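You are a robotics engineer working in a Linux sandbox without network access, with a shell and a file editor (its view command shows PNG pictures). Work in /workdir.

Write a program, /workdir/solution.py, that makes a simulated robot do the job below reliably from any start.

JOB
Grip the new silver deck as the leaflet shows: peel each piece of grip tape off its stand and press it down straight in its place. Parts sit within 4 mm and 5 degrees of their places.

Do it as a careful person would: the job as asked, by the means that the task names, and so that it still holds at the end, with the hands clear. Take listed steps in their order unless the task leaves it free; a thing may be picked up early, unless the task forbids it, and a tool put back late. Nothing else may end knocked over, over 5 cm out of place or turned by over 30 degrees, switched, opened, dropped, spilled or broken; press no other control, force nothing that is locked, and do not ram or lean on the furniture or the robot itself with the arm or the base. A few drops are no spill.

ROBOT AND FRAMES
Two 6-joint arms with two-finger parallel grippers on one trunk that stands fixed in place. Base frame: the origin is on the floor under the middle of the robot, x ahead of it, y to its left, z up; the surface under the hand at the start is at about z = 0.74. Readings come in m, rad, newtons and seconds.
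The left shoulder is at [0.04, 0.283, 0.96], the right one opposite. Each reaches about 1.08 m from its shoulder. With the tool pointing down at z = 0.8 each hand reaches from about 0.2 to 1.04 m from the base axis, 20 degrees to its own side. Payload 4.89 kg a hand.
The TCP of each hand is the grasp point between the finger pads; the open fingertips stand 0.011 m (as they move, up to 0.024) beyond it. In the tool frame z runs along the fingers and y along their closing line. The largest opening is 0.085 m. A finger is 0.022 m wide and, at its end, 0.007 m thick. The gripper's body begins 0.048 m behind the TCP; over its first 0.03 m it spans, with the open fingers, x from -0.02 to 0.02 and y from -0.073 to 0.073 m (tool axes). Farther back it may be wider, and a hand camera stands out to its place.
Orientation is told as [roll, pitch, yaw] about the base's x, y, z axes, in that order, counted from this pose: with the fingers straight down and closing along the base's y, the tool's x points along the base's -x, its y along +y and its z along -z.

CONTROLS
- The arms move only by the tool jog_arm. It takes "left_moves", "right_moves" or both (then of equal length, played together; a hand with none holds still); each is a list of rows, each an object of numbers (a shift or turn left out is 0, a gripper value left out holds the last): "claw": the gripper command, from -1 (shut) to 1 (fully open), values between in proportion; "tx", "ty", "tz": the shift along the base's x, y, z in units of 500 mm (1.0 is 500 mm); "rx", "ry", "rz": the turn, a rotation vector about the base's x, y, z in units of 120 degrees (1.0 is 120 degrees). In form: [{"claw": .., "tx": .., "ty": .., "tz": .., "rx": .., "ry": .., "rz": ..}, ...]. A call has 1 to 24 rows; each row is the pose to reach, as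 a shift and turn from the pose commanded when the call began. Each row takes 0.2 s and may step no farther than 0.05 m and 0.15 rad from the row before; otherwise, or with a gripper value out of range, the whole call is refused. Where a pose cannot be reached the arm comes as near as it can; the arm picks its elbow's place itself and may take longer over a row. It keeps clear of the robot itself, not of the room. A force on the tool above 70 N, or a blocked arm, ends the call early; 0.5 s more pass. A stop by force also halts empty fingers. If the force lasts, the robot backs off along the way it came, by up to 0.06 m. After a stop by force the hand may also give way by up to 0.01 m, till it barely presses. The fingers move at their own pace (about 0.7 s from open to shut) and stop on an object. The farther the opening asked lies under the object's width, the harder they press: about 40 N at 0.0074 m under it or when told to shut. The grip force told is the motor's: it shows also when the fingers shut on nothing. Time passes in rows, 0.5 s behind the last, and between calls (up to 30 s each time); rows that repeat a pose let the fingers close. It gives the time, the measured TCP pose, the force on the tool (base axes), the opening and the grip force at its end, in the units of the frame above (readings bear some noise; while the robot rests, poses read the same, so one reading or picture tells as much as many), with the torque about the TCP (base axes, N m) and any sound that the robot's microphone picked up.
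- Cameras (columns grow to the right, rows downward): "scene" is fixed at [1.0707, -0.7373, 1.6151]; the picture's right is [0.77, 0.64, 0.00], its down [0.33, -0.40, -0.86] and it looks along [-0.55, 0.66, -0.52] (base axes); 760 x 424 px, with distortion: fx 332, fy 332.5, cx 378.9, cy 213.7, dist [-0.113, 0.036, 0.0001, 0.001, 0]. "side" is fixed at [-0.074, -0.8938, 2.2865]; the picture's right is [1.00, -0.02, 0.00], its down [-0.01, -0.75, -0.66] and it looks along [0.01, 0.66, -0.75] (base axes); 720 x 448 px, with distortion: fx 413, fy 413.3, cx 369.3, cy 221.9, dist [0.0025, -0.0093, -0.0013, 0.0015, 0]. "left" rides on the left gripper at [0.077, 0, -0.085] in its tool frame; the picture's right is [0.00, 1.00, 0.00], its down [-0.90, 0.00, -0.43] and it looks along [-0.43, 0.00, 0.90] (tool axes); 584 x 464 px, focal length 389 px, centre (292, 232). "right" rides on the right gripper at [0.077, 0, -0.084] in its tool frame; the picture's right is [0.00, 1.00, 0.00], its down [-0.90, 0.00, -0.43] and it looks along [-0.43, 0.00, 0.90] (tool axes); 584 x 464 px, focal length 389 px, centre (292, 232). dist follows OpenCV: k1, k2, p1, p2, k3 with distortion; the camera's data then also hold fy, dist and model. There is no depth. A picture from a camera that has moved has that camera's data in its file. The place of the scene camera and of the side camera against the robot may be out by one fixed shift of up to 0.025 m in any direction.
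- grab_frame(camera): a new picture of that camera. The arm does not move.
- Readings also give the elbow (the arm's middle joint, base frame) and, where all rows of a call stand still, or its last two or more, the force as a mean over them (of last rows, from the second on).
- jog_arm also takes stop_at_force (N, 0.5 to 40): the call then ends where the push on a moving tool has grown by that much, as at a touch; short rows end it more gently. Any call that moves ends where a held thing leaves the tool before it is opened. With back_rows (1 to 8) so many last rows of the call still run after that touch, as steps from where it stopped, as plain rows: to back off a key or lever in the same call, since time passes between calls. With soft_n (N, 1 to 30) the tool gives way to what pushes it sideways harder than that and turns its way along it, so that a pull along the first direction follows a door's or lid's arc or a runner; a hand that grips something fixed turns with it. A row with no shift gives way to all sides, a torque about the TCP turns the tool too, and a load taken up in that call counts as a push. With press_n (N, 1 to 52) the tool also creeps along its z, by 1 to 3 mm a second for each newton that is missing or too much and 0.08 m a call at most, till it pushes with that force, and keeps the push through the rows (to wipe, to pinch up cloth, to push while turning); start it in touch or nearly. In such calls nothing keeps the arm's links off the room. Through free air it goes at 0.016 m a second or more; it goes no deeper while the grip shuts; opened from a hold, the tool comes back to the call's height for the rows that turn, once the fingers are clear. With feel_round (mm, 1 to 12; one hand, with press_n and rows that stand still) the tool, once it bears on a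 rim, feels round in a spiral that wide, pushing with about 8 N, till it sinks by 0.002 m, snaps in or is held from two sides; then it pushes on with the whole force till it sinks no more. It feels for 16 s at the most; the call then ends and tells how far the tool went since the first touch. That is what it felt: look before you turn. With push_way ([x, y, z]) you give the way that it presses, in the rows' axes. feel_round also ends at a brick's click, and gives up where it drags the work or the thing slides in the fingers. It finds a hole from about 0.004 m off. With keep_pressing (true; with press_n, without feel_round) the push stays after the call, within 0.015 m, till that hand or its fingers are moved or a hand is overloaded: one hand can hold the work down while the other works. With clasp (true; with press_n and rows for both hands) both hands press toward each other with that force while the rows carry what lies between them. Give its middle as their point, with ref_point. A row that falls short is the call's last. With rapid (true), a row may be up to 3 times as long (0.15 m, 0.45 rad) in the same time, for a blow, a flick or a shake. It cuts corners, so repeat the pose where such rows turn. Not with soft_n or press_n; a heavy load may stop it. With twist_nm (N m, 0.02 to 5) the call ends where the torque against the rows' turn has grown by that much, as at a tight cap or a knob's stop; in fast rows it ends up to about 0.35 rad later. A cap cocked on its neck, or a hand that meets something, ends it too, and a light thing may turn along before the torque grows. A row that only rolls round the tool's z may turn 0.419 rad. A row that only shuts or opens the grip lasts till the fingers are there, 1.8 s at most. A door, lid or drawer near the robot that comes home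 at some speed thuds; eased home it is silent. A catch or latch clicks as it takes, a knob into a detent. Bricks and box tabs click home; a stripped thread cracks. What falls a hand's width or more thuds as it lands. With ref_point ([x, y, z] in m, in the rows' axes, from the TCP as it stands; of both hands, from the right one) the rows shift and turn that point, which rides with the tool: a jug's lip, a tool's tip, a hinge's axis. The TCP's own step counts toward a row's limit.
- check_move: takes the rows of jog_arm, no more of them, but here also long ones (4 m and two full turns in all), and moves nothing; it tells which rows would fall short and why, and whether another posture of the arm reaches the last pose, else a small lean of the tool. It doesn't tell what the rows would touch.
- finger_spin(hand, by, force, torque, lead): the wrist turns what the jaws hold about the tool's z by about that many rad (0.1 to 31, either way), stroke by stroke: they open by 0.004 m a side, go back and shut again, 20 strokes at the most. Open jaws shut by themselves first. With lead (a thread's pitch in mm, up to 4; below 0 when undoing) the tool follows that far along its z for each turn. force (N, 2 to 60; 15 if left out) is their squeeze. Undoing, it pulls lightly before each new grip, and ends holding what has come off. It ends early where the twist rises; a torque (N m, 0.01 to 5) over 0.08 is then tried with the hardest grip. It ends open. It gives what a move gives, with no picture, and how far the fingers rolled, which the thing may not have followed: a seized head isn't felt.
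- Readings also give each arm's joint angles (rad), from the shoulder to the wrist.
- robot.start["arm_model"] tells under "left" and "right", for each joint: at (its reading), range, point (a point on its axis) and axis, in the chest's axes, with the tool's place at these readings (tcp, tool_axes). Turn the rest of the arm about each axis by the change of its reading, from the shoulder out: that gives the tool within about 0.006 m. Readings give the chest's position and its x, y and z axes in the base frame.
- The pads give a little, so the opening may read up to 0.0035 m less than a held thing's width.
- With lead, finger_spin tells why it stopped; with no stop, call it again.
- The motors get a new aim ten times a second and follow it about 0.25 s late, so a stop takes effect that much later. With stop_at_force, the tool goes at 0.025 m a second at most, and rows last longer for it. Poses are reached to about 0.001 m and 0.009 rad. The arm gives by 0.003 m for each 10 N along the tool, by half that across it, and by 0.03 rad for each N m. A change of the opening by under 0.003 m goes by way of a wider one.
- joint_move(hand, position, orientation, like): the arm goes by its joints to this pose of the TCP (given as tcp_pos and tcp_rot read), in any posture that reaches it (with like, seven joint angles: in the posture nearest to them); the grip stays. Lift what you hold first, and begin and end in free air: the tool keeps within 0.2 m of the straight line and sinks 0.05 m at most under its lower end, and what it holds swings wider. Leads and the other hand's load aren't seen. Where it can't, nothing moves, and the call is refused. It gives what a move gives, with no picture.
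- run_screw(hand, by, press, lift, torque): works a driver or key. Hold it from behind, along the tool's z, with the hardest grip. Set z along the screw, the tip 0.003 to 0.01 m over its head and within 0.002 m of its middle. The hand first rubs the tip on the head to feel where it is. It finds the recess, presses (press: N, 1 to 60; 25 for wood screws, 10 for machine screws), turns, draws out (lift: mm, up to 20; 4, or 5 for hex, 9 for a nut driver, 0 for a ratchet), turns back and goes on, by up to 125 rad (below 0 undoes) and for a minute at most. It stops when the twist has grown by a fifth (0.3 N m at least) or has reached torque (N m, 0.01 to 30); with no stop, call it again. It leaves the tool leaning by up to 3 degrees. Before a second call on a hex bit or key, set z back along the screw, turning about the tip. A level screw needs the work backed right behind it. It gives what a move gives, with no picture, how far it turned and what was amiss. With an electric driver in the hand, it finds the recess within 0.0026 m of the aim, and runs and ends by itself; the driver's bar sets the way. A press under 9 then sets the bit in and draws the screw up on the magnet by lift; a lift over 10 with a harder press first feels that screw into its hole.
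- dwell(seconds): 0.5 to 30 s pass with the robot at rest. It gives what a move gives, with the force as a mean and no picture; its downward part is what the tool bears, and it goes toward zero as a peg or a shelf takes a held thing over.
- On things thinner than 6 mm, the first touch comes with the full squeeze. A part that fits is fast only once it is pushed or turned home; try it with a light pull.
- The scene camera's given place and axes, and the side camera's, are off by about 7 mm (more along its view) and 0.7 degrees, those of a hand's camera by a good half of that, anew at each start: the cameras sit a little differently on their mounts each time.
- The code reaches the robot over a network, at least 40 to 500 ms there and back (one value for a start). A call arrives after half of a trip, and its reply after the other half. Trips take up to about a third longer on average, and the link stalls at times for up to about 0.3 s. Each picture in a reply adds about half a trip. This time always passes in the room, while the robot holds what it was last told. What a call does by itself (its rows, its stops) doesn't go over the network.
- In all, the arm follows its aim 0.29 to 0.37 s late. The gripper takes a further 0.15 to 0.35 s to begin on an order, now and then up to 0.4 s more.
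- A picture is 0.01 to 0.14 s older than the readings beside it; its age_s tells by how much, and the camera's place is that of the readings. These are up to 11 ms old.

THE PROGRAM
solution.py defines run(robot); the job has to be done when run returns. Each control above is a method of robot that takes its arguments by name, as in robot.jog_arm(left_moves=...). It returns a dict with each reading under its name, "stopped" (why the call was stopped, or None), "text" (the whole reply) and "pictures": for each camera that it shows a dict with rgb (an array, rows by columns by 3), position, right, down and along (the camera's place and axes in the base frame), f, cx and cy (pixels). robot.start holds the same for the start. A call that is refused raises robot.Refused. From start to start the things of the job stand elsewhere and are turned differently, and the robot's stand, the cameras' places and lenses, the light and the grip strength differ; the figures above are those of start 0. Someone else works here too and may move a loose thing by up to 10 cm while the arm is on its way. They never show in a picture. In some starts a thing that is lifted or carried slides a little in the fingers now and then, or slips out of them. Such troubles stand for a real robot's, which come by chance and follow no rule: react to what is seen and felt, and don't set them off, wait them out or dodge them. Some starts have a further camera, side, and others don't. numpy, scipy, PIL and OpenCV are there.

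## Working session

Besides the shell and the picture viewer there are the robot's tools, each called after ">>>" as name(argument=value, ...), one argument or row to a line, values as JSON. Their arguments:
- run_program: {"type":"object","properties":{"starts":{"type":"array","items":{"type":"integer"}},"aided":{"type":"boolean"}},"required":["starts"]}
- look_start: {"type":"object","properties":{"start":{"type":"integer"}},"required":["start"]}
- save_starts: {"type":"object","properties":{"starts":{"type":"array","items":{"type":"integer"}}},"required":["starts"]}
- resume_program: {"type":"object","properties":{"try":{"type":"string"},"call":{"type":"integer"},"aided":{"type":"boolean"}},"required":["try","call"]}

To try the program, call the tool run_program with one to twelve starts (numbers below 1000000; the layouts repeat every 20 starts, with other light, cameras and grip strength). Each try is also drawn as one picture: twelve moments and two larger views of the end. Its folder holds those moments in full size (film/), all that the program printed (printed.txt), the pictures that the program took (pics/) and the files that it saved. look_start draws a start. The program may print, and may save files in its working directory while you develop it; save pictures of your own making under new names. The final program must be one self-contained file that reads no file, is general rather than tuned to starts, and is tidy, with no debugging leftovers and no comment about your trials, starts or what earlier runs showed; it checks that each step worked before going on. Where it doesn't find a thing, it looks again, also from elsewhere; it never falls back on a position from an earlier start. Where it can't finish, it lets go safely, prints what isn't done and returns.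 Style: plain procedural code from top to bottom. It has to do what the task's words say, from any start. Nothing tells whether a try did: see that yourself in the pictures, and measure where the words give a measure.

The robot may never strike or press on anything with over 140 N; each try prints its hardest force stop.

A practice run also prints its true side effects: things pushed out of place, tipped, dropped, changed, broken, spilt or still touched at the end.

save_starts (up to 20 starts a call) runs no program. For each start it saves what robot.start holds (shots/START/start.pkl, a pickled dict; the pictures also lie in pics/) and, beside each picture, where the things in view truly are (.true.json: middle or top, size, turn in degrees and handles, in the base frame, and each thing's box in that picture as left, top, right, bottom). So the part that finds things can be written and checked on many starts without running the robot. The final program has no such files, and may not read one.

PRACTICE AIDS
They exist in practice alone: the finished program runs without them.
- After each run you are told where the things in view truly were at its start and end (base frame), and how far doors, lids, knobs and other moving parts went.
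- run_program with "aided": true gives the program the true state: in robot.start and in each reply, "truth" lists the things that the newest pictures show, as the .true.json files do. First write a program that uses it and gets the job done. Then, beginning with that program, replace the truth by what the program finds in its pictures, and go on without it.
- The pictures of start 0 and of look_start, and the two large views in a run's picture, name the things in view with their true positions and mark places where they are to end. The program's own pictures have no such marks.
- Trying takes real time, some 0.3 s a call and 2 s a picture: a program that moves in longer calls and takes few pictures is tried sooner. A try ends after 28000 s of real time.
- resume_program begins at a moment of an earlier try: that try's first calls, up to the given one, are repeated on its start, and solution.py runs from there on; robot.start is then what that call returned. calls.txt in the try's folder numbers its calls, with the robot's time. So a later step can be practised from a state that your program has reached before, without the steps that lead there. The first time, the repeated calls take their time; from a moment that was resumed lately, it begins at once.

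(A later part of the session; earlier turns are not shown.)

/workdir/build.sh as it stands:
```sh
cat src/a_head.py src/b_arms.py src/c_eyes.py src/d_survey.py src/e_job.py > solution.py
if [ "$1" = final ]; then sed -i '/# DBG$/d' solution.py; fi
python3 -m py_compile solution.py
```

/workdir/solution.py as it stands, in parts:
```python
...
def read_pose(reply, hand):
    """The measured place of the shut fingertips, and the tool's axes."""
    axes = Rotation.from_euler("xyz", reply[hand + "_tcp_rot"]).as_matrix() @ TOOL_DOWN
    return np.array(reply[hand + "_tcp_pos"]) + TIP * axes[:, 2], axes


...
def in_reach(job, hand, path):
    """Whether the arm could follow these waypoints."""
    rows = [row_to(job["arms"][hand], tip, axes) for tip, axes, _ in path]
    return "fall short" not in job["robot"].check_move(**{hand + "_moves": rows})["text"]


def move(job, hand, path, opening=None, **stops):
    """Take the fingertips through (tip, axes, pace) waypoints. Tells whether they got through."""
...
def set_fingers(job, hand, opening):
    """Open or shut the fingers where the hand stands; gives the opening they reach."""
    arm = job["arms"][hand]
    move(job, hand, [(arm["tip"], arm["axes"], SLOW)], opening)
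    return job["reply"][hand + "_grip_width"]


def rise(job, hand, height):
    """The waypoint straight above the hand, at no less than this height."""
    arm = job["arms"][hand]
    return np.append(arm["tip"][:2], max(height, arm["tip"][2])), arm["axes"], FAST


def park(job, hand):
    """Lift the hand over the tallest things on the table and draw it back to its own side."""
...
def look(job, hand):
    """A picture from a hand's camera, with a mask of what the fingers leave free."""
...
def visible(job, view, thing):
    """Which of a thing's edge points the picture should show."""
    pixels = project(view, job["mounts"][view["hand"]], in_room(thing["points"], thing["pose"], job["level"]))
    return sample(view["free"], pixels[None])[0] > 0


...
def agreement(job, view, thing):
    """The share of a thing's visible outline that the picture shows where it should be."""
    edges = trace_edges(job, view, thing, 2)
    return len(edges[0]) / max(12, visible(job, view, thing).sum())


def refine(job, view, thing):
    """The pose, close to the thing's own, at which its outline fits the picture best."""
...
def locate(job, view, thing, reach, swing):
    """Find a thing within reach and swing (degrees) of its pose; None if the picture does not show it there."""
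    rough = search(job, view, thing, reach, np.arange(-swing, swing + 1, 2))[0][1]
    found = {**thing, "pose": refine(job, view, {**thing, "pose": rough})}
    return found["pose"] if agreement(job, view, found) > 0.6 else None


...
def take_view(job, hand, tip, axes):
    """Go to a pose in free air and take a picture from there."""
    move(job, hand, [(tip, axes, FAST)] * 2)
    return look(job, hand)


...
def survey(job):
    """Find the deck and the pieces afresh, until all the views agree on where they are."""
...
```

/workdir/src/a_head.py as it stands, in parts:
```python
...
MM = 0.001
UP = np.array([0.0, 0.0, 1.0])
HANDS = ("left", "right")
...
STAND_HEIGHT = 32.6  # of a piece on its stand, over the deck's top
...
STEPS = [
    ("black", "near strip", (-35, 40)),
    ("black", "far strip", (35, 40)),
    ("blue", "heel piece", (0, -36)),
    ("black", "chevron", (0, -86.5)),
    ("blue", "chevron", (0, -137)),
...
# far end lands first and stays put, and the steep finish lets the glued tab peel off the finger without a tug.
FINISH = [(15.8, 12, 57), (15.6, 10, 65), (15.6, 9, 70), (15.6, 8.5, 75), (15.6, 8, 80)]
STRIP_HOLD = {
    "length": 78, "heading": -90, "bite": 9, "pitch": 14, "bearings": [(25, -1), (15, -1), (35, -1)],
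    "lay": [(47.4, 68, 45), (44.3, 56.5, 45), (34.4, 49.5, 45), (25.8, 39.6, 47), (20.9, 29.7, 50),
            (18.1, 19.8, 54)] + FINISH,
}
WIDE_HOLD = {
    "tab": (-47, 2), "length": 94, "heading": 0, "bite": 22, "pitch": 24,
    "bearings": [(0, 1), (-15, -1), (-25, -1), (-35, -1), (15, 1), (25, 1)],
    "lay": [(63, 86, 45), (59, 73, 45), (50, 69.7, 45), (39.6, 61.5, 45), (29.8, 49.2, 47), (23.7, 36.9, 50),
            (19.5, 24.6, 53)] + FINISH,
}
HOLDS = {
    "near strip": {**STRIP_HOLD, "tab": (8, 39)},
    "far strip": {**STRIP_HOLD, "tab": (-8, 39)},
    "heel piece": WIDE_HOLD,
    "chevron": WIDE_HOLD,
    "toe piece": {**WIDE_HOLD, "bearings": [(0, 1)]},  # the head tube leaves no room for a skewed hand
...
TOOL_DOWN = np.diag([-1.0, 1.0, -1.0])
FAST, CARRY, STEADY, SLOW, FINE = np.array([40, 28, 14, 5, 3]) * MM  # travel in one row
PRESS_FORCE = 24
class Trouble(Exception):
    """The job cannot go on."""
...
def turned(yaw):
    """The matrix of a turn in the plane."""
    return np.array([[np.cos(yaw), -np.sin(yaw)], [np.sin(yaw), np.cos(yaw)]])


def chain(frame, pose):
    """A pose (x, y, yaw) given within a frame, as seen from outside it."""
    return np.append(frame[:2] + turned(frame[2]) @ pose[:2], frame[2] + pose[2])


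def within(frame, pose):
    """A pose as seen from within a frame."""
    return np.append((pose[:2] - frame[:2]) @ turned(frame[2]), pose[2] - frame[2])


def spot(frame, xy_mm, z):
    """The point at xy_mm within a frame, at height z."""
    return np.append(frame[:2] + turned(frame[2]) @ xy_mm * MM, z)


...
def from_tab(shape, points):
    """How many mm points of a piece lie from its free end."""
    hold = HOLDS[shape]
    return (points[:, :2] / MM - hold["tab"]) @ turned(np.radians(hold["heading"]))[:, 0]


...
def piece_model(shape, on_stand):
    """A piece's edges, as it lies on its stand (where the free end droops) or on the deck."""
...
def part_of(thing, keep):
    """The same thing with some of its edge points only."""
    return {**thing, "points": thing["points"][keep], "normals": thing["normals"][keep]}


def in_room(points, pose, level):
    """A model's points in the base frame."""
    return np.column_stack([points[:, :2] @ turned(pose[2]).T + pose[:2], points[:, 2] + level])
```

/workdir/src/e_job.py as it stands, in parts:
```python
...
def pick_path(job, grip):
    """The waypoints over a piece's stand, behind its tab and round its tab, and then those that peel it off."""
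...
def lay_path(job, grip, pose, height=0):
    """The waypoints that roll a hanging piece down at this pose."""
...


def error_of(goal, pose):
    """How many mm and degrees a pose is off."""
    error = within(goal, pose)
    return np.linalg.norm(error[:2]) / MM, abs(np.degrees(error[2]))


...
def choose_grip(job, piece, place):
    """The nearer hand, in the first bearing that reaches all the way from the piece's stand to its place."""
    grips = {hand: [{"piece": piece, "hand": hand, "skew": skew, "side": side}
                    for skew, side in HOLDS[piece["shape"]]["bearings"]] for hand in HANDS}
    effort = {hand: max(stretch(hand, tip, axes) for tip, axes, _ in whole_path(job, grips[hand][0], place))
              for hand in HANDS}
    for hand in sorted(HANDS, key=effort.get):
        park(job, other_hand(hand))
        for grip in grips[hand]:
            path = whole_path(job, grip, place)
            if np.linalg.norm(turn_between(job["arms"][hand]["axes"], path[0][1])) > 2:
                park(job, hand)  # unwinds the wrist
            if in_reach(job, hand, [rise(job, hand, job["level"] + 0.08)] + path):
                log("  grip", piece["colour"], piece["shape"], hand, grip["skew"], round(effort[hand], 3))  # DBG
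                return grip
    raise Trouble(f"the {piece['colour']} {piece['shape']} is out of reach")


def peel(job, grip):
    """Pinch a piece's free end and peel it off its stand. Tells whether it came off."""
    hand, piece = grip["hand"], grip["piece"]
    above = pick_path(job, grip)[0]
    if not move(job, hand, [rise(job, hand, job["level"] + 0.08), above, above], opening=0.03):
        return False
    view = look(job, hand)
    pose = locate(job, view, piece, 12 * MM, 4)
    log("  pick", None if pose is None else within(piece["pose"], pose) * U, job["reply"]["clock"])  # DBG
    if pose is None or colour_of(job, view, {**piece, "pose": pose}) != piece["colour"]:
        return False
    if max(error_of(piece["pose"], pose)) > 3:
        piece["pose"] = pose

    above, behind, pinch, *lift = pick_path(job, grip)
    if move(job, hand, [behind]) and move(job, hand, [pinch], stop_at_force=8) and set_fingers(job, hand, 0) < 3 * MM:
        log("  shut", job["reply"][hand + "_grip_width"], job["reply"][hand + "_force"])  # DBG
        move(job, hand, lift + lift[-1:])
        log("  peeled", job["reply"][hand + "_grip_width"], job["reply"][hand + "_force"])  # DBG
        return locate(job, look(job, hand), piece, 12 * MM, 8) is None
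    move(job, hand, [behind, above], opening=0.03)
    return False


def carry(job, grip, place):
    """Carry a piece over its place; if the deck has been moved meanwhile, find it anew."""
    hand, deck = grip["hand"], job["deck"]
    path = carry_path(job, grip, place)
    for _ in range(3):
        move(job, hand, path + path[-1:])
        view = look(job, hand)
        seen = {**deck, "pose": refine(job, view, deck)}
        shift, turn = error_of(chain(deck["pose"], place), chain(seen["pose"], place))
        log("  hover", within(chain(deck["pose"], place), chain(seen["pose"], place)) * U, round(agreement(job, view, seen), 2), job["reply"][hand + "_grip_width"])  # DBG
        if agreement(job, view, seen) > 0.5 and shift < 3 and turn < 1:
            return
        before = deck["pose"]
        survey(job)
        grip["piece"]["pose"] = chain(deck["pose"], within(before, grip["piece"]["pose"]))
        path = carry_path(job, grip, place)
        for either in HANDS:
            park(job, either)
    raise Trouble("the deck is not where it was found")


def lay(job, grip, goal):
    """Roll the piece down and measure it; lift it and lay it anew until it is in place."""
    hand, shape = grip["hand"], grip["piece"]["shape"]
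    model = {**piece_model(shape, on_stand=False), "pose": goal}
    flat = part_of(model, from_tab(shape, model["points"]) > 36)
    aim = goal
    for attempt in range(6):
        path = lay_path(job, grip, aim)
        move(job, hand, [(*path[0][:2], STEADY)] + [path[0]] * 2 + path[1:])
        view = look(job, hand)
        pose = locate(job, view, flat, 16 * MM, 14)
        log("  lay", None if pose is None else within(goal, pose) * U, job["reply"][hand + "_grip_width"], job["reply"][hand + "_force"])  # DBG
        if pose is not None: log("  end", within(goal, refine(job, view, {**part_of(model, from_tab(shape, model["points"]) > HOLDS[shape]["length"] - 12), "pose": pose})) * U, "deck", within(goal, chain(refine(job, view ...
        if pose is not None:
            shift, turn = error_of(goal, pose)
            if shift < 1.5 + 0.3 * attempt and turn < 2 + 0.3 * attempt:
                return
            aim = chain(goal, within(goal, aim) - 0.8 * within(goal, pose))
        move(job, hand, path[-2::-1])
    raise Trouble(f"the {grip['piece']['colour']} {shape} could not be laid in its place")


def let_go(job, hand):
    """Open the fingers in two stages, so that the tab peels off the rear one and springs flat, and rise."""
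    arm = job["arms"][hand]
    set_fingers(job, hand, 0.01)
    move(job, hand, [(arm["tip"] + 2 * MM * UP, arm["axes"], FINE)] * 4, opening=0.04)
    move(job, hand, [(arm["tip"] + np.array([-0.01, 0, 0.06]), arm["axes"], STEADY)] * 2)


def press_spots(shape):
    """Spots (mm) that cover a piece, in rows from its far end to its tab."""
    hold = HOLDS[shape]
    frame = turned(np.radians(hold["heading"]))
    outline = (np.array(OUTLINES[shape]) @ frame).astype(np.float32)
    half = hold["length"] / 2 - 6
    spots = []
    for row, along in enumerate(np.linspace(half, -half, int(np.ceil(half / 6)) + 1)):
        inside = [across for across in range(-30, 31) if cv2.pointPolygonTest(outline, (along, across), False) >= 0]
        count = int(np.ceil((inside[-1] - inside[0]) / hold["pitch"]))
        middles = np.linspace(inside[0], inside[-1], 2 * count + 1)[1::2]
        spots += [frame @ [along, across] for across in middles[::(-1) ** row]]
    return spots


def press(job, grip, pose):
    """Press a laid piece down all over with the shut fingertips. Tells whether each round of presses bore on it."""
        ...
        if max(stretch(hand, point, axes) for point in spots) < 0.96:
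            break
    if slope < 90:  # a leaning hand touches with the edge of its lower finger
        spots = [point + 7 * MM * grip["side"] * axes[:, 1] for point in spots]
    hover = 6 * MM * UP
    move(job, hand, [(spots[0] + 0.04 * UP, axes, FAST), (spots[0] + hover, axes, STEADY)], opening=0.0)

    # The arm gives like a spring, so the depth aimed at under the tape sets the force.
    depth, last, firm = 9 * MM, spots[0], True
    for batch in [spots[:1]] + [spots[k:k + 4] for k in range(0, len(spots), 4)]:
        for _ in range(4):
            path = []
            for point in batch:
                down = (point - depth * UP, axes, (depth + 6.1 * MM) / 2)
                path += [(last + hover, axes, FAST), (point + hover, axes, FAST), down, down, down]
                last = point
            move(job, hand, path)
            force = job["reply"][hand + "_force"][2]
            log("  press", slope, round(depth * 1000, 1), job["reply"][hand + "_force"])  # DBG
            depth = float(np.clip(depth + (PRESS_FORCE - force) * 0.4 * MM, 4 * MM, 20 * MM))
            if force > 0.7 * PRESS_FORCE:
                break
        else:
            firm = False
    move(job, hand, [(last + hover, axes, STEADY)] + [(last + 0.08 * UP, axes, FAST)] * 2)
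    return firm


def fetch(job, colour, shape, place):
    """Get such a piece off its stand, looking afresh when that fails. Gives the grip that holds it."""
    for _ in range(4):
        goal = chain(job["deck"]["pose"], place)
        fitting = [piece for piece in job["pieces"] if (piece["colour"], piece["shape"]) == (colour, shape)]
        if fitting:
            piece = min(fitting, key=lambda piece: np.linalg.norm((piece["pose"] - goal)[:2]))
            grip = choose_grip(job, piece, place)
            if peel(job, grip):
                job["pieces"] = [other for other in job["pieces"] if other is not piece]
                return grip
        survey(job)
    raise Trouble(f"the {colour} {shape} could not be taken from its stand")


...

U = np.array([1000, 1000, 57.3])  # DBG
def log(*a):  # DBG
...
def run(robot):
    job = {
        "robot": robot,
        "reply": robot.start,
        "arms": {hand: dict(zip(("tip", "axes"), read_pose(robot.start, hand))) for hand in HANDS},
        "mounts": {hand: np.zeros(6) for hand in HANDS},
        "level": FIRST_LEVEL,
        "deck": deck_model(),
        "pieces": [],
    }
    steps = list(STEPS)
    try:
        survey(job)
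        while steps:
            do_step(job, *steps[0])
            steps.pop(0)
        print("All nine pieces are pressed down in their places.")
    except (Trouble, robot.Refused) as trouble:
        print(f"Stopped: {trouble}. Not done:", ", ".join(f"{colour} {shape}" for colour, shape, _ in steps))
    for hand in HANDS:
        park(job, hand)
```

View /workdir/runs/026_start17/seq.png

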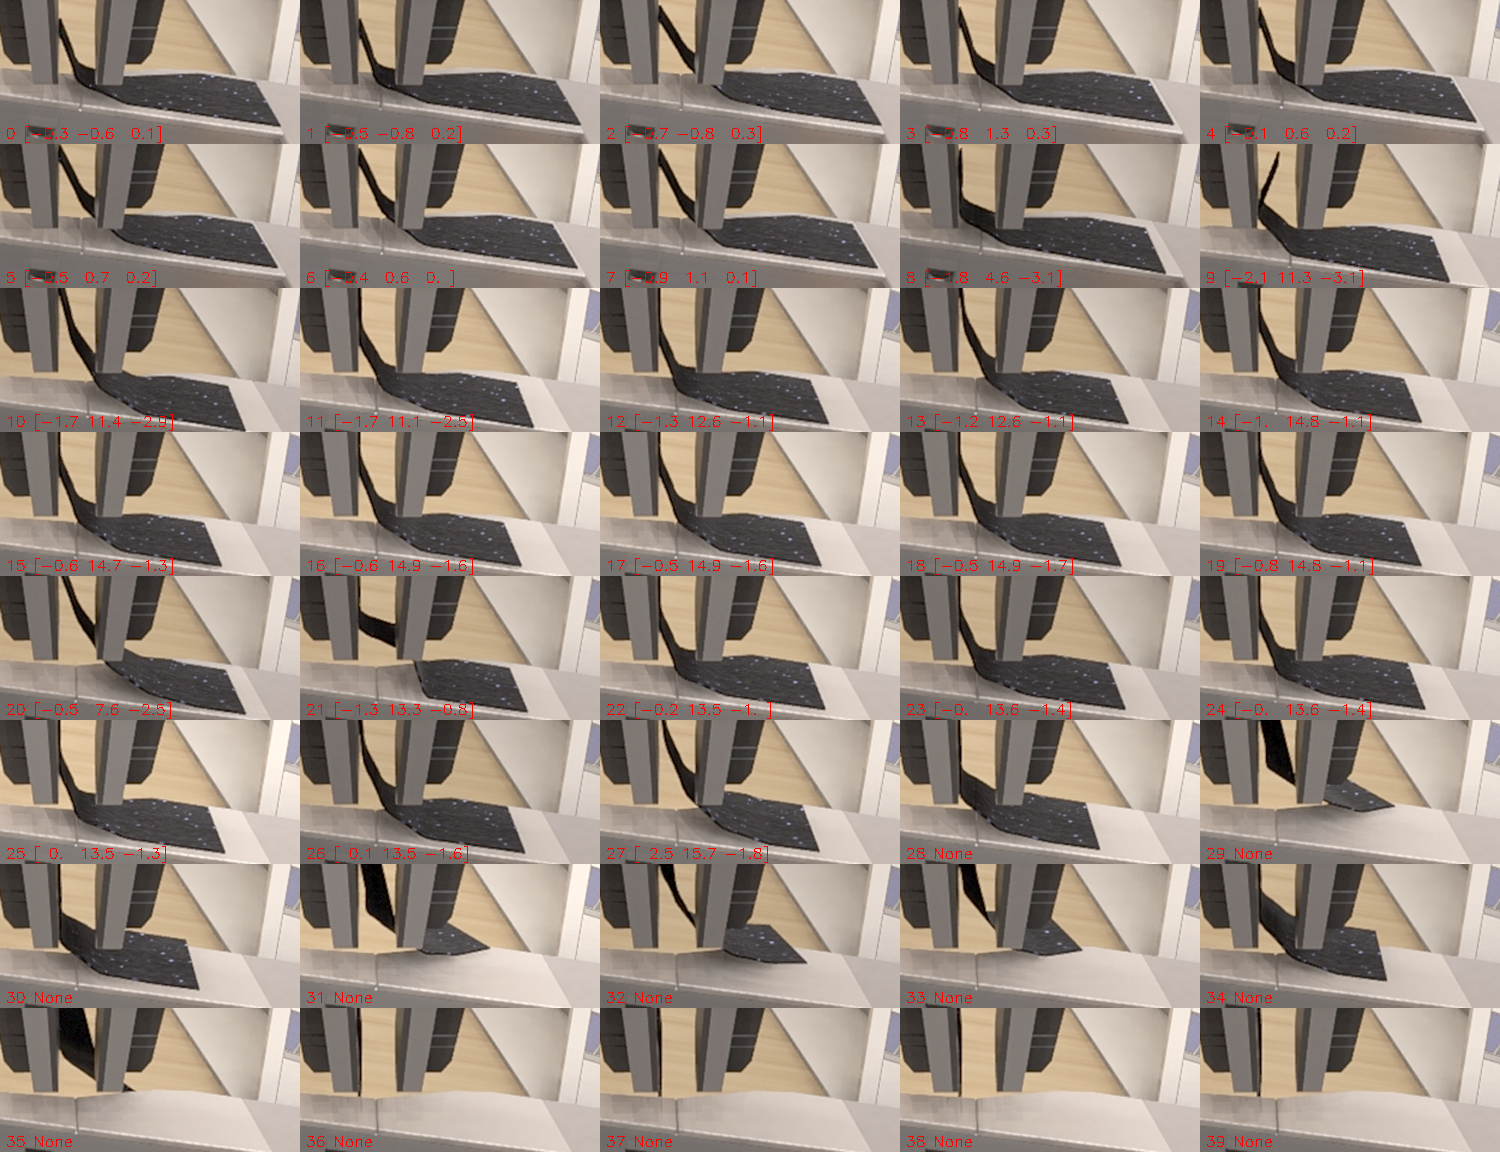

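```bash
cd /workdir && python3 - <<'EOF'
import cv2,numpy as np,glob
def L(f,t):
    im=cv2.imread(f)[::-1,::-1]
    im=np.ascontiguousarray(np.clip(255*(im/255.)**0.6*1.05,0,255).astype(np.uint8))[70:230,230:390]
    im=cv2.resize(im,None,fx=3,fy=3,interpolation=cv2.INTER_CUBIC)
    cv2.putText(im,t,(5,470),0,0.6,(0,0,255),2); return im
p=sorted(glob.glob('runs/026_start17/pics/*_left.png')); p=[x for x in p if not x.split('/')[-1].startswith('000')]
print(len(p),p[:3])
p=p[-40:]
ims=[L(p[k],str(k)) for k in (0,8,9,20,21,29)]
cv2.imwrite('tmp/x.png',np.vstack([np.hstack(ims[:3]),np.hstack(ims[3:])]))
EOF
```

```text
41 ['runs/026_start17/pics/079_left.png', 'runs/026_start17/pics/081_left.png', 'runs/026_start17/pics/084_left.png']
```

View /workdir/tmp/x.png

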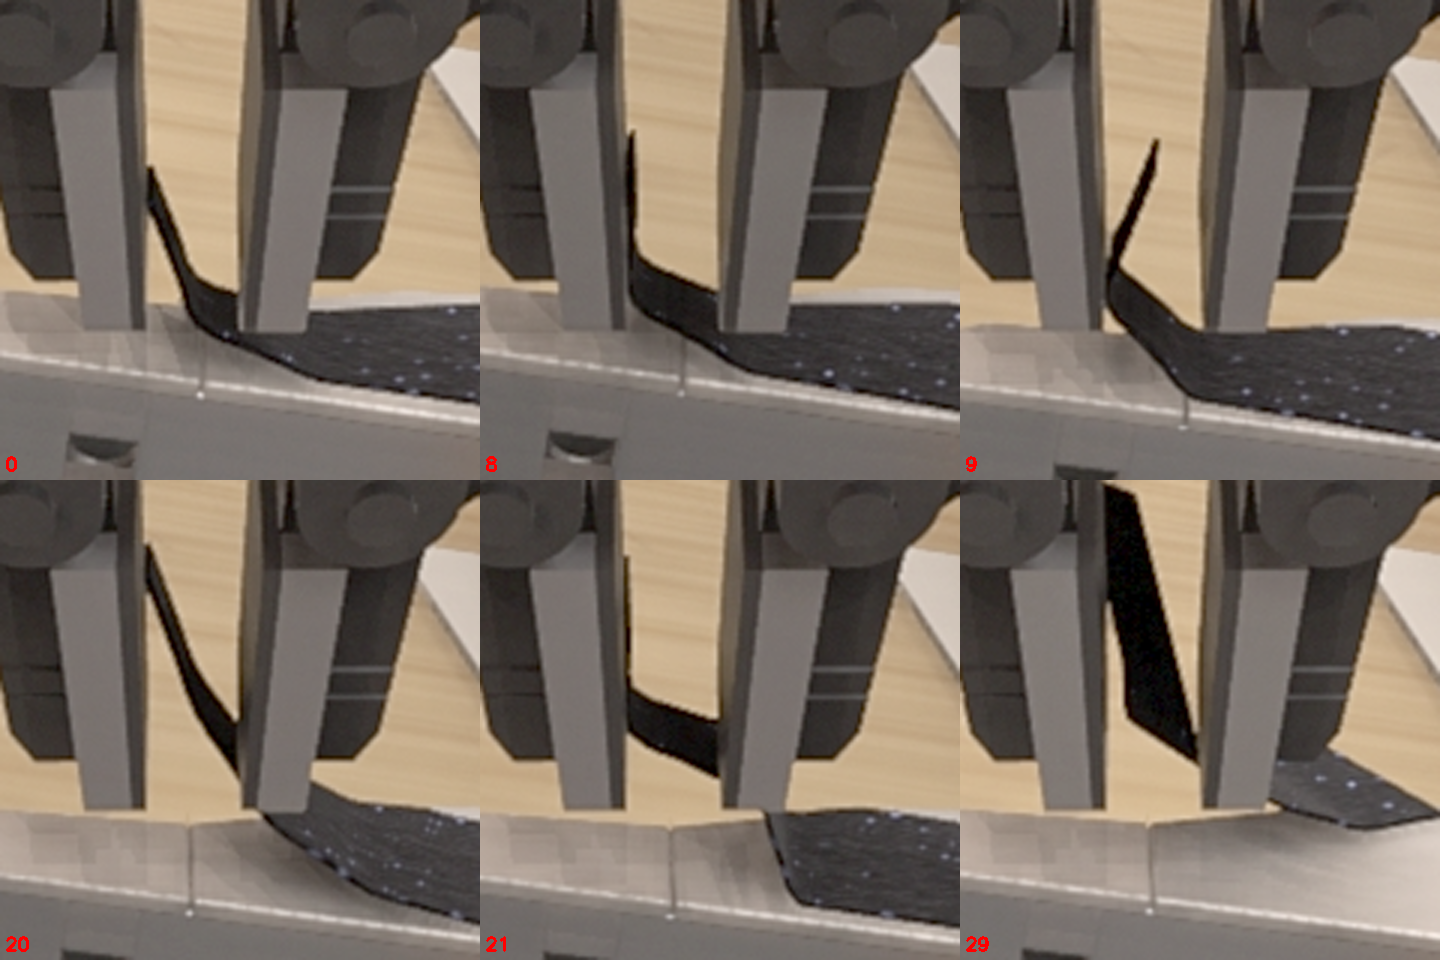

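```bash
cd /workdir && cat dev/elastica.py | head -50; cat > dev/plates.py <<'EOF'
import numpy as np
from scipy.optimize import minimize
EI=7.4e-4*1e6/9.4*1e3/1e0  # EI/w in mm^3
EI=7.4e-4/9.4*1e9
def shape(Ls,strut,h,slope):
    Ls=np.array(Ls,float); n=len(Ls); a0=np.radians(slope)
    sp=(np.append(20,Ls[:-1])+Ls)/2
    h1=h-strut*np.sin(a0)
    def zs(a): return h1-np.cumsum(Ls*np.sin(a))
    def E(a):
        d=np.diff(np.append(a0,a)); z=zs(a); zm=(np.append(h1,z[:-1])+z)/2
        return (0.5*EI*np.sum(d*d/sp)+np.sum(Ls*zm))/1e3
    r=minimize(E,np.full(n,np.arcsin(min(.9,h1/Ls.sum()))),constraints={'type':'ineq','fun':lambda a:zs(a)-0.4},method='SLSQP',options={'maxiter':500,'ftol':1e-10})
    a=r.x
    return 20+Ls.sum()-np.sum(Ls*np.cos(a))-strut*np.cos(a0),h1,zs(a)
np.set_printoptions(precision=1,suppress=True)
for name,opts,path in (('wide',([13.5]+[15.125]*4,[13.5]+[20.17]*3,[14.8]*5),[(73,45),(69.7,45),(61.5,45),(49.2,47),(36.9,50),(24.6,53),(18,55),(14,57),(13,65),(12.4,73),(12,80)]),
                  ('strip',([13.5]+[14.83]*3,[13.5]+[22.25]*2,[14.5]*4),[(56.5,45),(49.5,45),(39.6,47),(29.7,50),(19.8,54),(14,57),(13,65),(12.4,73),(12,80)])):
    print(name)
    for h,s in path:
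        print(h,s,[round(float(shape(L,8,h,s)[0]),1) for L in opts],round(shape(opts[0],8,h,s)[1],1),shape(opts[0],8,h,s)[2])
EOF
python3 dev/plates.py
```

```text
import numpy as np
from scipy.optimize import minimize
def shape(L,alpha,Lg,h=None,n=16,th0=None):
    ds=L/n; a=np.radians(alpha)
    def pts(th): return np.cumsum(ds*np.cos(th)), -np.cumsum(ds*np.sin(th))
    def E(th):
        k=np.diff(np.r_[a,th]); w=np.r_[2,np.ones(n-1)]
        x,z=pts(th); zm=z+0.5*ds*np.sin(th)
        return (0.5*Lg**3*(w*k*k).sum()/ds+ds*zm.sum())/1000
    cons=[] if h is None else [dict(type='ineq',fun=lambda th:pts(th)[1]+h)]
    r=minimize(E,np.full(n,a*0.5) if th0 is None else th0,constraints=cons,method='SLSQP',options=dict(maxiter=500,ftol=1e-10))
    return r.x,*pts(r.x)
if __name__=='__main__':
    for Lg in [36,40,44,48]:
        print(Lg,[(al,round(np.degrees(shape(80,al,Lg)[0][6]),1),np.round([v[-1] for v in shape(80,al,Lg)[1:]],1).tolist()) for al in (30,55)], 'droop33',shape(33,0,Lg)[2][-1])
    Lg=38
    for al in (15,30,45,55):
        th,x,z=shape(82,al,Lg); print('alpha',al,'free',x[-1].round(1),z[-1].round(1),np.degrees(th[-1]).round())
        out=[]
        for h in [75,70,65,60,50,40,30,20,15,10,7,5]:
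            th,x,z=shape(82,al,Lg,h); out.append((h,round(x[-1],1),int(np.degrees(th[-1]))))
        print('   ',[(a,float(b),c) for a,b,c in out])
wide
73 45 [57.2, 57.2, 57.2] 67.3 [55.9 42.4 28.5 14.4  0.4]
69.7 45 [50.7, 50.7, 50.7] 64.0 [53.  40.  26.7 13.5  0.4]
61.5 45 [39.4, 39.4, 39.4] 55.8 [45.4 33.6 22.1 11.   0.4]
49.2 47 [29.1, 29.1, 29.1] 43.3 [33.6 23.4 14.5  6.9  0.4]
36.9 50 [23.2, 23.2, 23.2] 30.8 [21.6 13.   6.7  2.8  0.4]
24.6 53 [19.6, 19.5, 19.6] 18.2 [10.   3.8  1.   0.4  0.4]
18 55 [17.8, 17.8, 17.8] 11.4 [4.5 1.  0.4 0.4 0.4]
14 57 [16.9, 17.0, 16.8] 7.3 [1.8 0.4 0.4 0.4 0.4]
13 65 [17.6, 17.7, 17.6] 5.7 [0.6 0.4 0.4 0.4 0.4]
12.4 73 [18.4, 18.4, 18.3] 4.7 [0.4 0.4 0.4 0.4 0.4]
12 80 [19.1, 19.1, 19.1] 4.1 [0.4 0.4 0.4 0.4 0.4]
strip
56.5 45 [43.8, 43.9, 43.9] 50.8 [39.7 26.8 13.7  0.4]
49.5 45 [33.9, 33.9, 33.9] 43.8 [33.6 22.4 11.3  0.4]
39.6 47 [25.4, 25.4, 25.4] 33.7 [24.5 15.4  7.5  0.4]
29.7 50 [20.6, 20.6, 20.6] 23.6 [15.2  8.2  3.6  0.4]
19.8 54 [18.2, 18.3, 18.2] 13.3 [6.  1.7 0.4 0.4]
14 57 [16.9, 17.0, 16.9] 7.3 [1.8 0.4 0.4 0.4]
13 65 [17.6, 17.7, 17.6] 5.7 [0.7 0.4 0.4 0.4]
12.4 73 [18.4, 18.4, 18.3] 4.7 [0.4 0.4 0.4 0.4]
12 80 [19.1, 19.1, 19.1] 4.1 [0.4 0.4 0.4 0.4]
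```

```bash
cd /workdir && cat > dev/plates.py <<'EOF'
import numpy as np
from scipy.optimize import minimize
EI=7.4e-4/9.4*1e9
def shape(L,pinch,h,slope,n=4):
    Ls=np.full(n,L); a0=np.radians(slope); strut=L-pinch
    h1=h-strut*np.sin(a0)
    def zs(a): return h1-np.cumsum(Ls*np.sin(a))
    def E(a):
        d=np.diff(np.append(a0,a)); z=zs(a); zm=(np.append(h1,z[:-1])+z)/2
        return (0.5*EI*np.sum(d*d/L)+np.sum(Ls*zm))/1e3
    r=minimize(E,np.full(n,np.arcsin(min(.9,h1/Ls.sum()))),constraints={'type':'ineq','fun':lambda a:zs(a)-0.4},method='SLSQP',options={'maxiter':500,'ftol':1e-10})
    a=r.x
    return L+Ls.sum()-np.sum(Ls*np.cos(a))-strut*np.cos(a0),h1,zs(a)
np.set_printoptions(precision=1,suppress=True)
for name,L,path in (('wide',18.8,[(80,45),(73,45),(69.7,45),(61.5,45),(49.2,47),(36.9,50),(24.6,53),(18,55),(14,57),(13,65),(12.4,73),(12,80),(11.5,80)]),
                  ('strip',15.6,[(62,45),(56.5,45),(49.5,45),(39.6,47),(29.7,50),(19.8,54),(12,57),(10,65),(9,70),(8.5,75),(8,80)])):
    print(name)
    for h,s in path:
        print(h,s,[round(float(shape(L,p,h,s)[0]),1) for p in (10,11,12,13)],round(shape(L,12,h,s)[1],1),shape(L,12,h,s)[2])
EOF
python3 dev/plates.py
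```

```text
wide
80 45 [59.9, 60.6, 61.3, 62.0] 75.2 [58.8 41.3 23.5  5.6]
73 45 [52.6, 54.7, 57.0, 59.3] 68.2 [52.1 35.1 17.7  0.4]
69.7 45 [46.9, 48.7, 50.6, 52.5] 64.9 [49.3 33.  16.6  0.4]
61.5 45 [36.5, 38.0, 39.5, 41.0] 56.7 [42.1 27.5 13.5  0.4]
49.2 47 [26.8, 27.9, 29.1, 30.3] 44.2 [30.7 18.5  8.6  0.4]
36.9 50 [21.3, 22.3, 23.2, 24.1] 31.7 [19.   9.4  3.5  0.4]
24.6 53 [17.7, 18.5, 19.4, 20.3] 19.2 [8.1 2.  0.4 0.4]
18 55 [15.8, 16.6, 17.5, 18.4] 12.4 [3.3 0.4 0.4 0.4]
14 57 [15.1, 15.9, 16.6, 17.3] 8.3 [1.  0.4 0.4 0.4]
13 65 [15.7, 16.3, 17.1, 17.8] 6.8 [0.4 0.4 0.4 0.4]
12.4 73 [16.6, 17.1, 17.6, 18.2] 5.9 [0.4 0.4 0.4 0.4]
12 80 [17.5, 17.9, 18.3, 18.7] 5.3 [0.4 0.4 0.4 0.4]
11.5 80 [17.4, 17.8, 18.1, 18.6] 4.8 [0.4 0.4 0.4 0.4]
strip
62 45 [44.5, 45.2, 45.9, 46.6] 59.5 [46.5 32.8 18.7  4.6]
56.5 45 [39.8, 41.7, 43.6, 45.5] 54.0 [41.2 27.8 14.1  0.4]
49.5 45 [31.0, 32.5, 33.9, 35.4] 47.0 [35.1 23.3 11.7  0.4]
39.6 47 [23.1, 24.2, 25.4, 26.6] 37.0 [26.1 16.3  7.9  0.4]
29.7 50 [18.4, 19.4, 20.3, 21.3] 26.9 [16.8  9.1  3.9  0.4]
19.8 54 [15.9, 16.7, 17.6, 18.5] 16.9 [7.6 2.2 0.4 0.4]
12 57 [13.8, 14.6, 15.4, 16.2] 9.0 [2.1 0.4 0.4 0.4]
10 65 [13.9, 14.6, 15.4, 16.0] 6.7 [0.5 0.4 0.4 0.4]
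9 70 [14.0, 14.6, 15.3, 16.0] 5.6 [0.4 0.4 0.4 0.4]
8.5 75 [14.4, 14.8, 15.4, 16.0] 5.0 [0.4 0.4 0.4 0.4]
8 80 [14.8, 15.1, 15.5, 16.0] 4.5 [0.4 0.4 0.4 0.4]
```

```bash
cd /workdir && python3 - <<'EOF'
p='src/a_head.py'; s=open(p).read()
a=s.index('FINISH = '); b=s.index('HOLDS = {')
s=s[:a]+'''STRIP_HOLD = {
    "length": 78, "heading": -90, "bite": 9, "pitch": 14, "bearings": [(25, -1), (15, -1), (35, -1)],
    "lay": [(46.4, 68, 45), (43.3, 56.5, 45), (33.2, 49.5, 45), (24.6, 39.6, 47), (19.7, 29.7, 50), (17, 19.8, 54),
            (14.7, 12, 57), (14.6, 10, 65), (14.7, 9, 73), (15.1, 8.5, 80)],
}
WIDE_HOLD = {
    "tab": (-47, 2), "length": 94, "heading": 0, "bite": 22, "pitch": 24,
    "bearings": [(0, 1), (-15, -1), (-25, -1), (-35, -1), (15, 1), (25, 1)],
    "lay": [(62, 86, 45), (58, 73, 45), (49, 69.7, 45), (38.4, 61.5, 45), (28.4, 49.2, 47), (22.5, 36.9, 50),
            (18.5, 24.6, 53), (15.9, 14, 57), (16.3, 13, 65), (17.1, 12.4, 73), (17.9, 12, 80)],
}
'''+s[b:]
open(p,'w').write(s)

p='src/e_job.py'; s=open(p).read()
s=s.replace('''            if in_reach(job, hand, [rise(job, hand, job["level"] + 0.08)] + path):
''','''            tip, axes, pace = path[1]
            spare = (tip - np.array([0.015, 0, 0]), axes, pace)  # leaves room between the arm and the trunk
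            if in_reach(job, hand, [rise(job, hand, job["level"] + 0.08), path[0], spare] + path[1:]):
''')
a=s.index('def lay(job'); b=s.index('def press_spots')
s=s[:a]+'''def lay(job, grip, goal):
    """Roll the piece down and loosen the fingers; lay it anew until it stays in place. Tells whether it does."""
    hand, shape = grip["hand"], grip["piece"]["shape"]
    model = {**piece_model(shape, on_stand=False), "pose": goal}
    flat = part_of(model, from_tab(shape, model["points"]) > 38)
    aim = goal
    for attempt in range(7):
        path = lay_path(job, grip, aim)
        move(job, hand, [(*path[0][:2], STEADY)] + [path[0]] * 2 + path[1:])
        view = look(job, hand)
        held = locate(job, view, flat, 16 * MM, 14)
        log("  lay", None if held is None else within(goal, held) * U, job["reply"][hand + "_grip_width"], job["reply"][hand + "_force"])  # DBG
        if held is not None: log("  end", within(goal, refine(job, view, {**part_of(model, from_tab(shape, model["points"]) > HOLDS[shape]["length"] - 12), "pose": held})) * U, "deck", within(goal, chain(refine(job, view, job["deck"]), within(job["deck"]["pose"], goal))) * U, visible(job, view, flat).mean().round(2), round(agreement(job, view, {**flat, "pose": held}), 2), (read_pose(job["reply"], hand)[0] - path[-1][0]) * 1000)  # DBG
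        if close_to(goal, held, 1.5 + 0.2 * attempt):
            set_fingers(job, hand, 0.012)  # a tab that clings to a finger now drags the piece along
            loose = locate(job, look(job, hand), flat, 16 * MM, 14)
            log("  loose", None if loose is None else within(held, loose) * U, job["reply"][hand + "_force"])  # DBG
            if close_to(held, loose, 1.8) and close_to(goal, loose, 3):
                return True
            set_fingers(job, hand, 0)
        elif held is not None:
            aim = chain(goal, within(goal, aim) - 0.8 * within(goal, held))
        move(job, hand, path[-2::-1])
    return False


def let_go(job):
    """Open the fingers little by little, so that the tab slides down the rear one and lies flat, and rise."""
    hand = job["grip"]["hand"]
    arm = job["arms"][hand]
    for opening in (0.017, 0.022, 0.027, 0.032, 0.044):
        set_fingers(job, hand, opening)
        if opening in (0.022, 0.044) and "goal" in job: model = {**piece_model(job["grip"]["piece"]["shape"], False), "pose": job["goal"]}; pose = locate(job, look(job, hand), part_of(model, from_tab(model["shape"], model["points"]) > 45), 16 * MM, 14); log("  open", opening, None if pose is None else within(job["goal"], pose) * U)  # DBG
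    move(job, hand, [(arm["tip"] + np.array([-0.01, 0, 0.06]), arm["axes"], STEADY)] * 2)
    job["grip"] = None


def put_back(job):
    """Roll a piece that is still held down on its stand, and let go of it."""
    grip = job["grip"]
    if grip is not None:
        hand = grip["hand"]
        path = lay_path(job, grip, grip["piece"]["pose"], STAND_HEIGHT)
        move(job, hand, [rise(job, hand, job["level"] + 0.145), pick_path(job, grip)[-1], path[0]])
        move(job, hand, path, stop_at_force=15)
        let_go(job)


'''+s[b:]
s=s.replace('''def error_of(goal, pose):
    """How many mm and degrees a pose is off."""
    error = within(goal, pose)
    return np.linalg.norm(error[:2]) / MM, abs(np.degrees(error[2]))
''','''def close_to(goal, pose, limit):
    """Whether a pose was found, and lies within so many mm of the goal, and a quarter more degrees."""
    if pose is None:
        return False
    error = within(goal, pose)
    return np.linalg.norm(error[:2]) < limit * MM and abs(np.degrees(error[2])) < 1.25 * limit
''')
s=s.replace('''    if max(error_of(piece["pose"], pose)) > 3:
''','''    if not close_to(piece["pose"], pose, 3):
''')
s=s.replace('''        shift, turn = error_of(chain(deck["pose"], place), chain(seen["pose"], place))
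''','')
s=s.replace('''agreement(job, view, seen) > 0.5 and shift < 3 and turn < 1:''','''agreement(job, view, seen) > 0.5 and close_to(chain(deck["pose"], place), chain(seen["pose"], place), 3):''')
a=s.index('    depth, last, firm'); b=s.index('    move(job, hand, [(last + hover, axes, STEADY)]')
s=s[:a]+'''    depth, last, firm = 9 * MM, spots[0], True
    for batch in [spots[:1]] + [spots[k:k + 3] for k in range(0, len(spots), 3)]:
        for _ in range(4):
            path = []
            for point in batch:
                path += [(last + hover, axes, FAST), (point + hover, axes, FAST), (point - 2.5 * MM * UP, axes, FINE)]
                path += [(point - depth * UP, axes, FAST)] * 3
                last = point
            if move(job, hand, path):
                force = job["reply"][hand + "_force"][2]
                log("  press", slope, round(depth * 1000, 1), job["reply"][hand + "_force"])  # DBG
                depth = float(np.clip(depth + (PRESS_FORCE - force) * 0.4 * MM, 4 * MM, 20 * MM))
                if force > 0.7 * PRESS_FORCE:
                    break
        else:
            firm = False
'''+s[b:]
a=s.index('def fetch('); b=s.index('U = np.array')
s=s[:a]+'''def bring(job, colour, shape, place):
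    """Take such a piece off its stand and lay it in its place, starting afresh when that fails. Gives its grip."""
    for _ in range(4):
        goal = chain(job["deck"]["pose"], place)
        fitting = [piece for piece in job["pieces"] if (piece["colour"], piece["shape"]) == (colour, shape)]
        if fitting:
            piece = min(fitting, key=lambda piece: np.linalg.norm((piece["pose"] - goal)[:2]))
            grip = choose_grip(job, piece, place)
            if peel(job, grip):
                job["grip"] = grip
                job["pieces"] = [other for other in job["pieces"] if other is not piece]
                carry(job, grip, place)
                job["goal"] = chain(job["deck"]["pose"], place)  # DBG
                if lay(job, grip, chain(job["deck"]["pose"], place)):
                    let_go(job)
                    return grip
                job.pop("goal")  # DBG
                put_back(job)
        survey(job)
    raise Trouble(f"the {colour} {shape} could not be brought to its place")


def find_laid(job, hand, laid):
    """Find a piece on the deck, from where the hand stands or else from straight above."""
    pose = locate(job, look(job, hand), laid, 20 * MM, 14)
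    if pose is None:
        above = spot(laid["pose"], (-110, 0), job["level"] + 0.16)
        move(job, hand, [rise(job, hand, above[2])])
        pose = locate(job, take_view(job, hand, above, TOOL_DOWN), laid, 20 * MM, 14)
    return pose


def do_step(job, colour, shape, place_mm):
    """One step of the leaflet. Tells whether the piece ended within the allowed 4 mm and 5 degrees."""
    deck, place = job["deck"], np.append(place_mm, 0) * MM
    grip = bring(job, colour, shape, place)
    goal = chain(deck["pose"], place)
    laid = {**piece_model(shape, on_stand=False), "pose": goal}
    pose = find_laid(job, grip["hand"], laid)
    log("  released", None if pose is None else within(goal, pose) * U)  # DBG
    if pose is None:
        raise Trouble(f"the {colour} {shape} is not on the deck")
    if not press(job, grip, pose):
        raise Trouble(f"the {colour} {shape} could not be pressed down")
    pose = find_laid(job, grip["hand"], laid)
    log("  pressed", None if pose is None else within(goal, pose) * U, job["reply"]["clock"])  # DBG
    if pose is None:
        raise Trouble(f"the {colour} {shape} is not on the deck")

    # From now on the piece's edges help to find the deck.
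    on_deck = within(deck["pose"], pose)
    deck["points"] = np.vstack([deck["points"], in_room(laid["points"], on_deck, 0)])
    deck["normals"] = np.vstack([deck["normals"], laid["normals"] @ turned(on_deck[2]).T])
    return close_to(goal, pose, 4)


'''+s[b:]
a=s.index('    steps = list(STEPS)')
s=s[:a]+'''    undone = list(STEPS)
    try:
        survey(job)
        for step in STEPS:
            if do_step(job, *step):
                undone.remove(step)
    except (Trouble, robot.Refused) as trouble:
        print(f"Stopped: {trouble}.")
        put_back(job)
    for hand in HANDS:
        park(job, hand)
    for step in undone:
        print(f"Not done: piece {STEPS.index(step) + 1}, the {step[0]} {step[1]}, is not pressed down in its place.")
    if not undone:
        print("All nine pieces are pressed down in their places.")
'''
s=s.replace('''        "pieces": [],
    }''','''        "pieces": [],
        "grip": None,
    }''')
open(p,'w').write(s)
EOF
bash build.sh; grep -n "error_of\|fetch" solution.py; python3 -c "
import solution as S,numpy as np
for sh in S.OUTLINES: print(sh,len(S.press_spots(sh)))"
```

```text
near strip 11
far strip 11
heel piece 22
chevron 16
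toe piece 22
```

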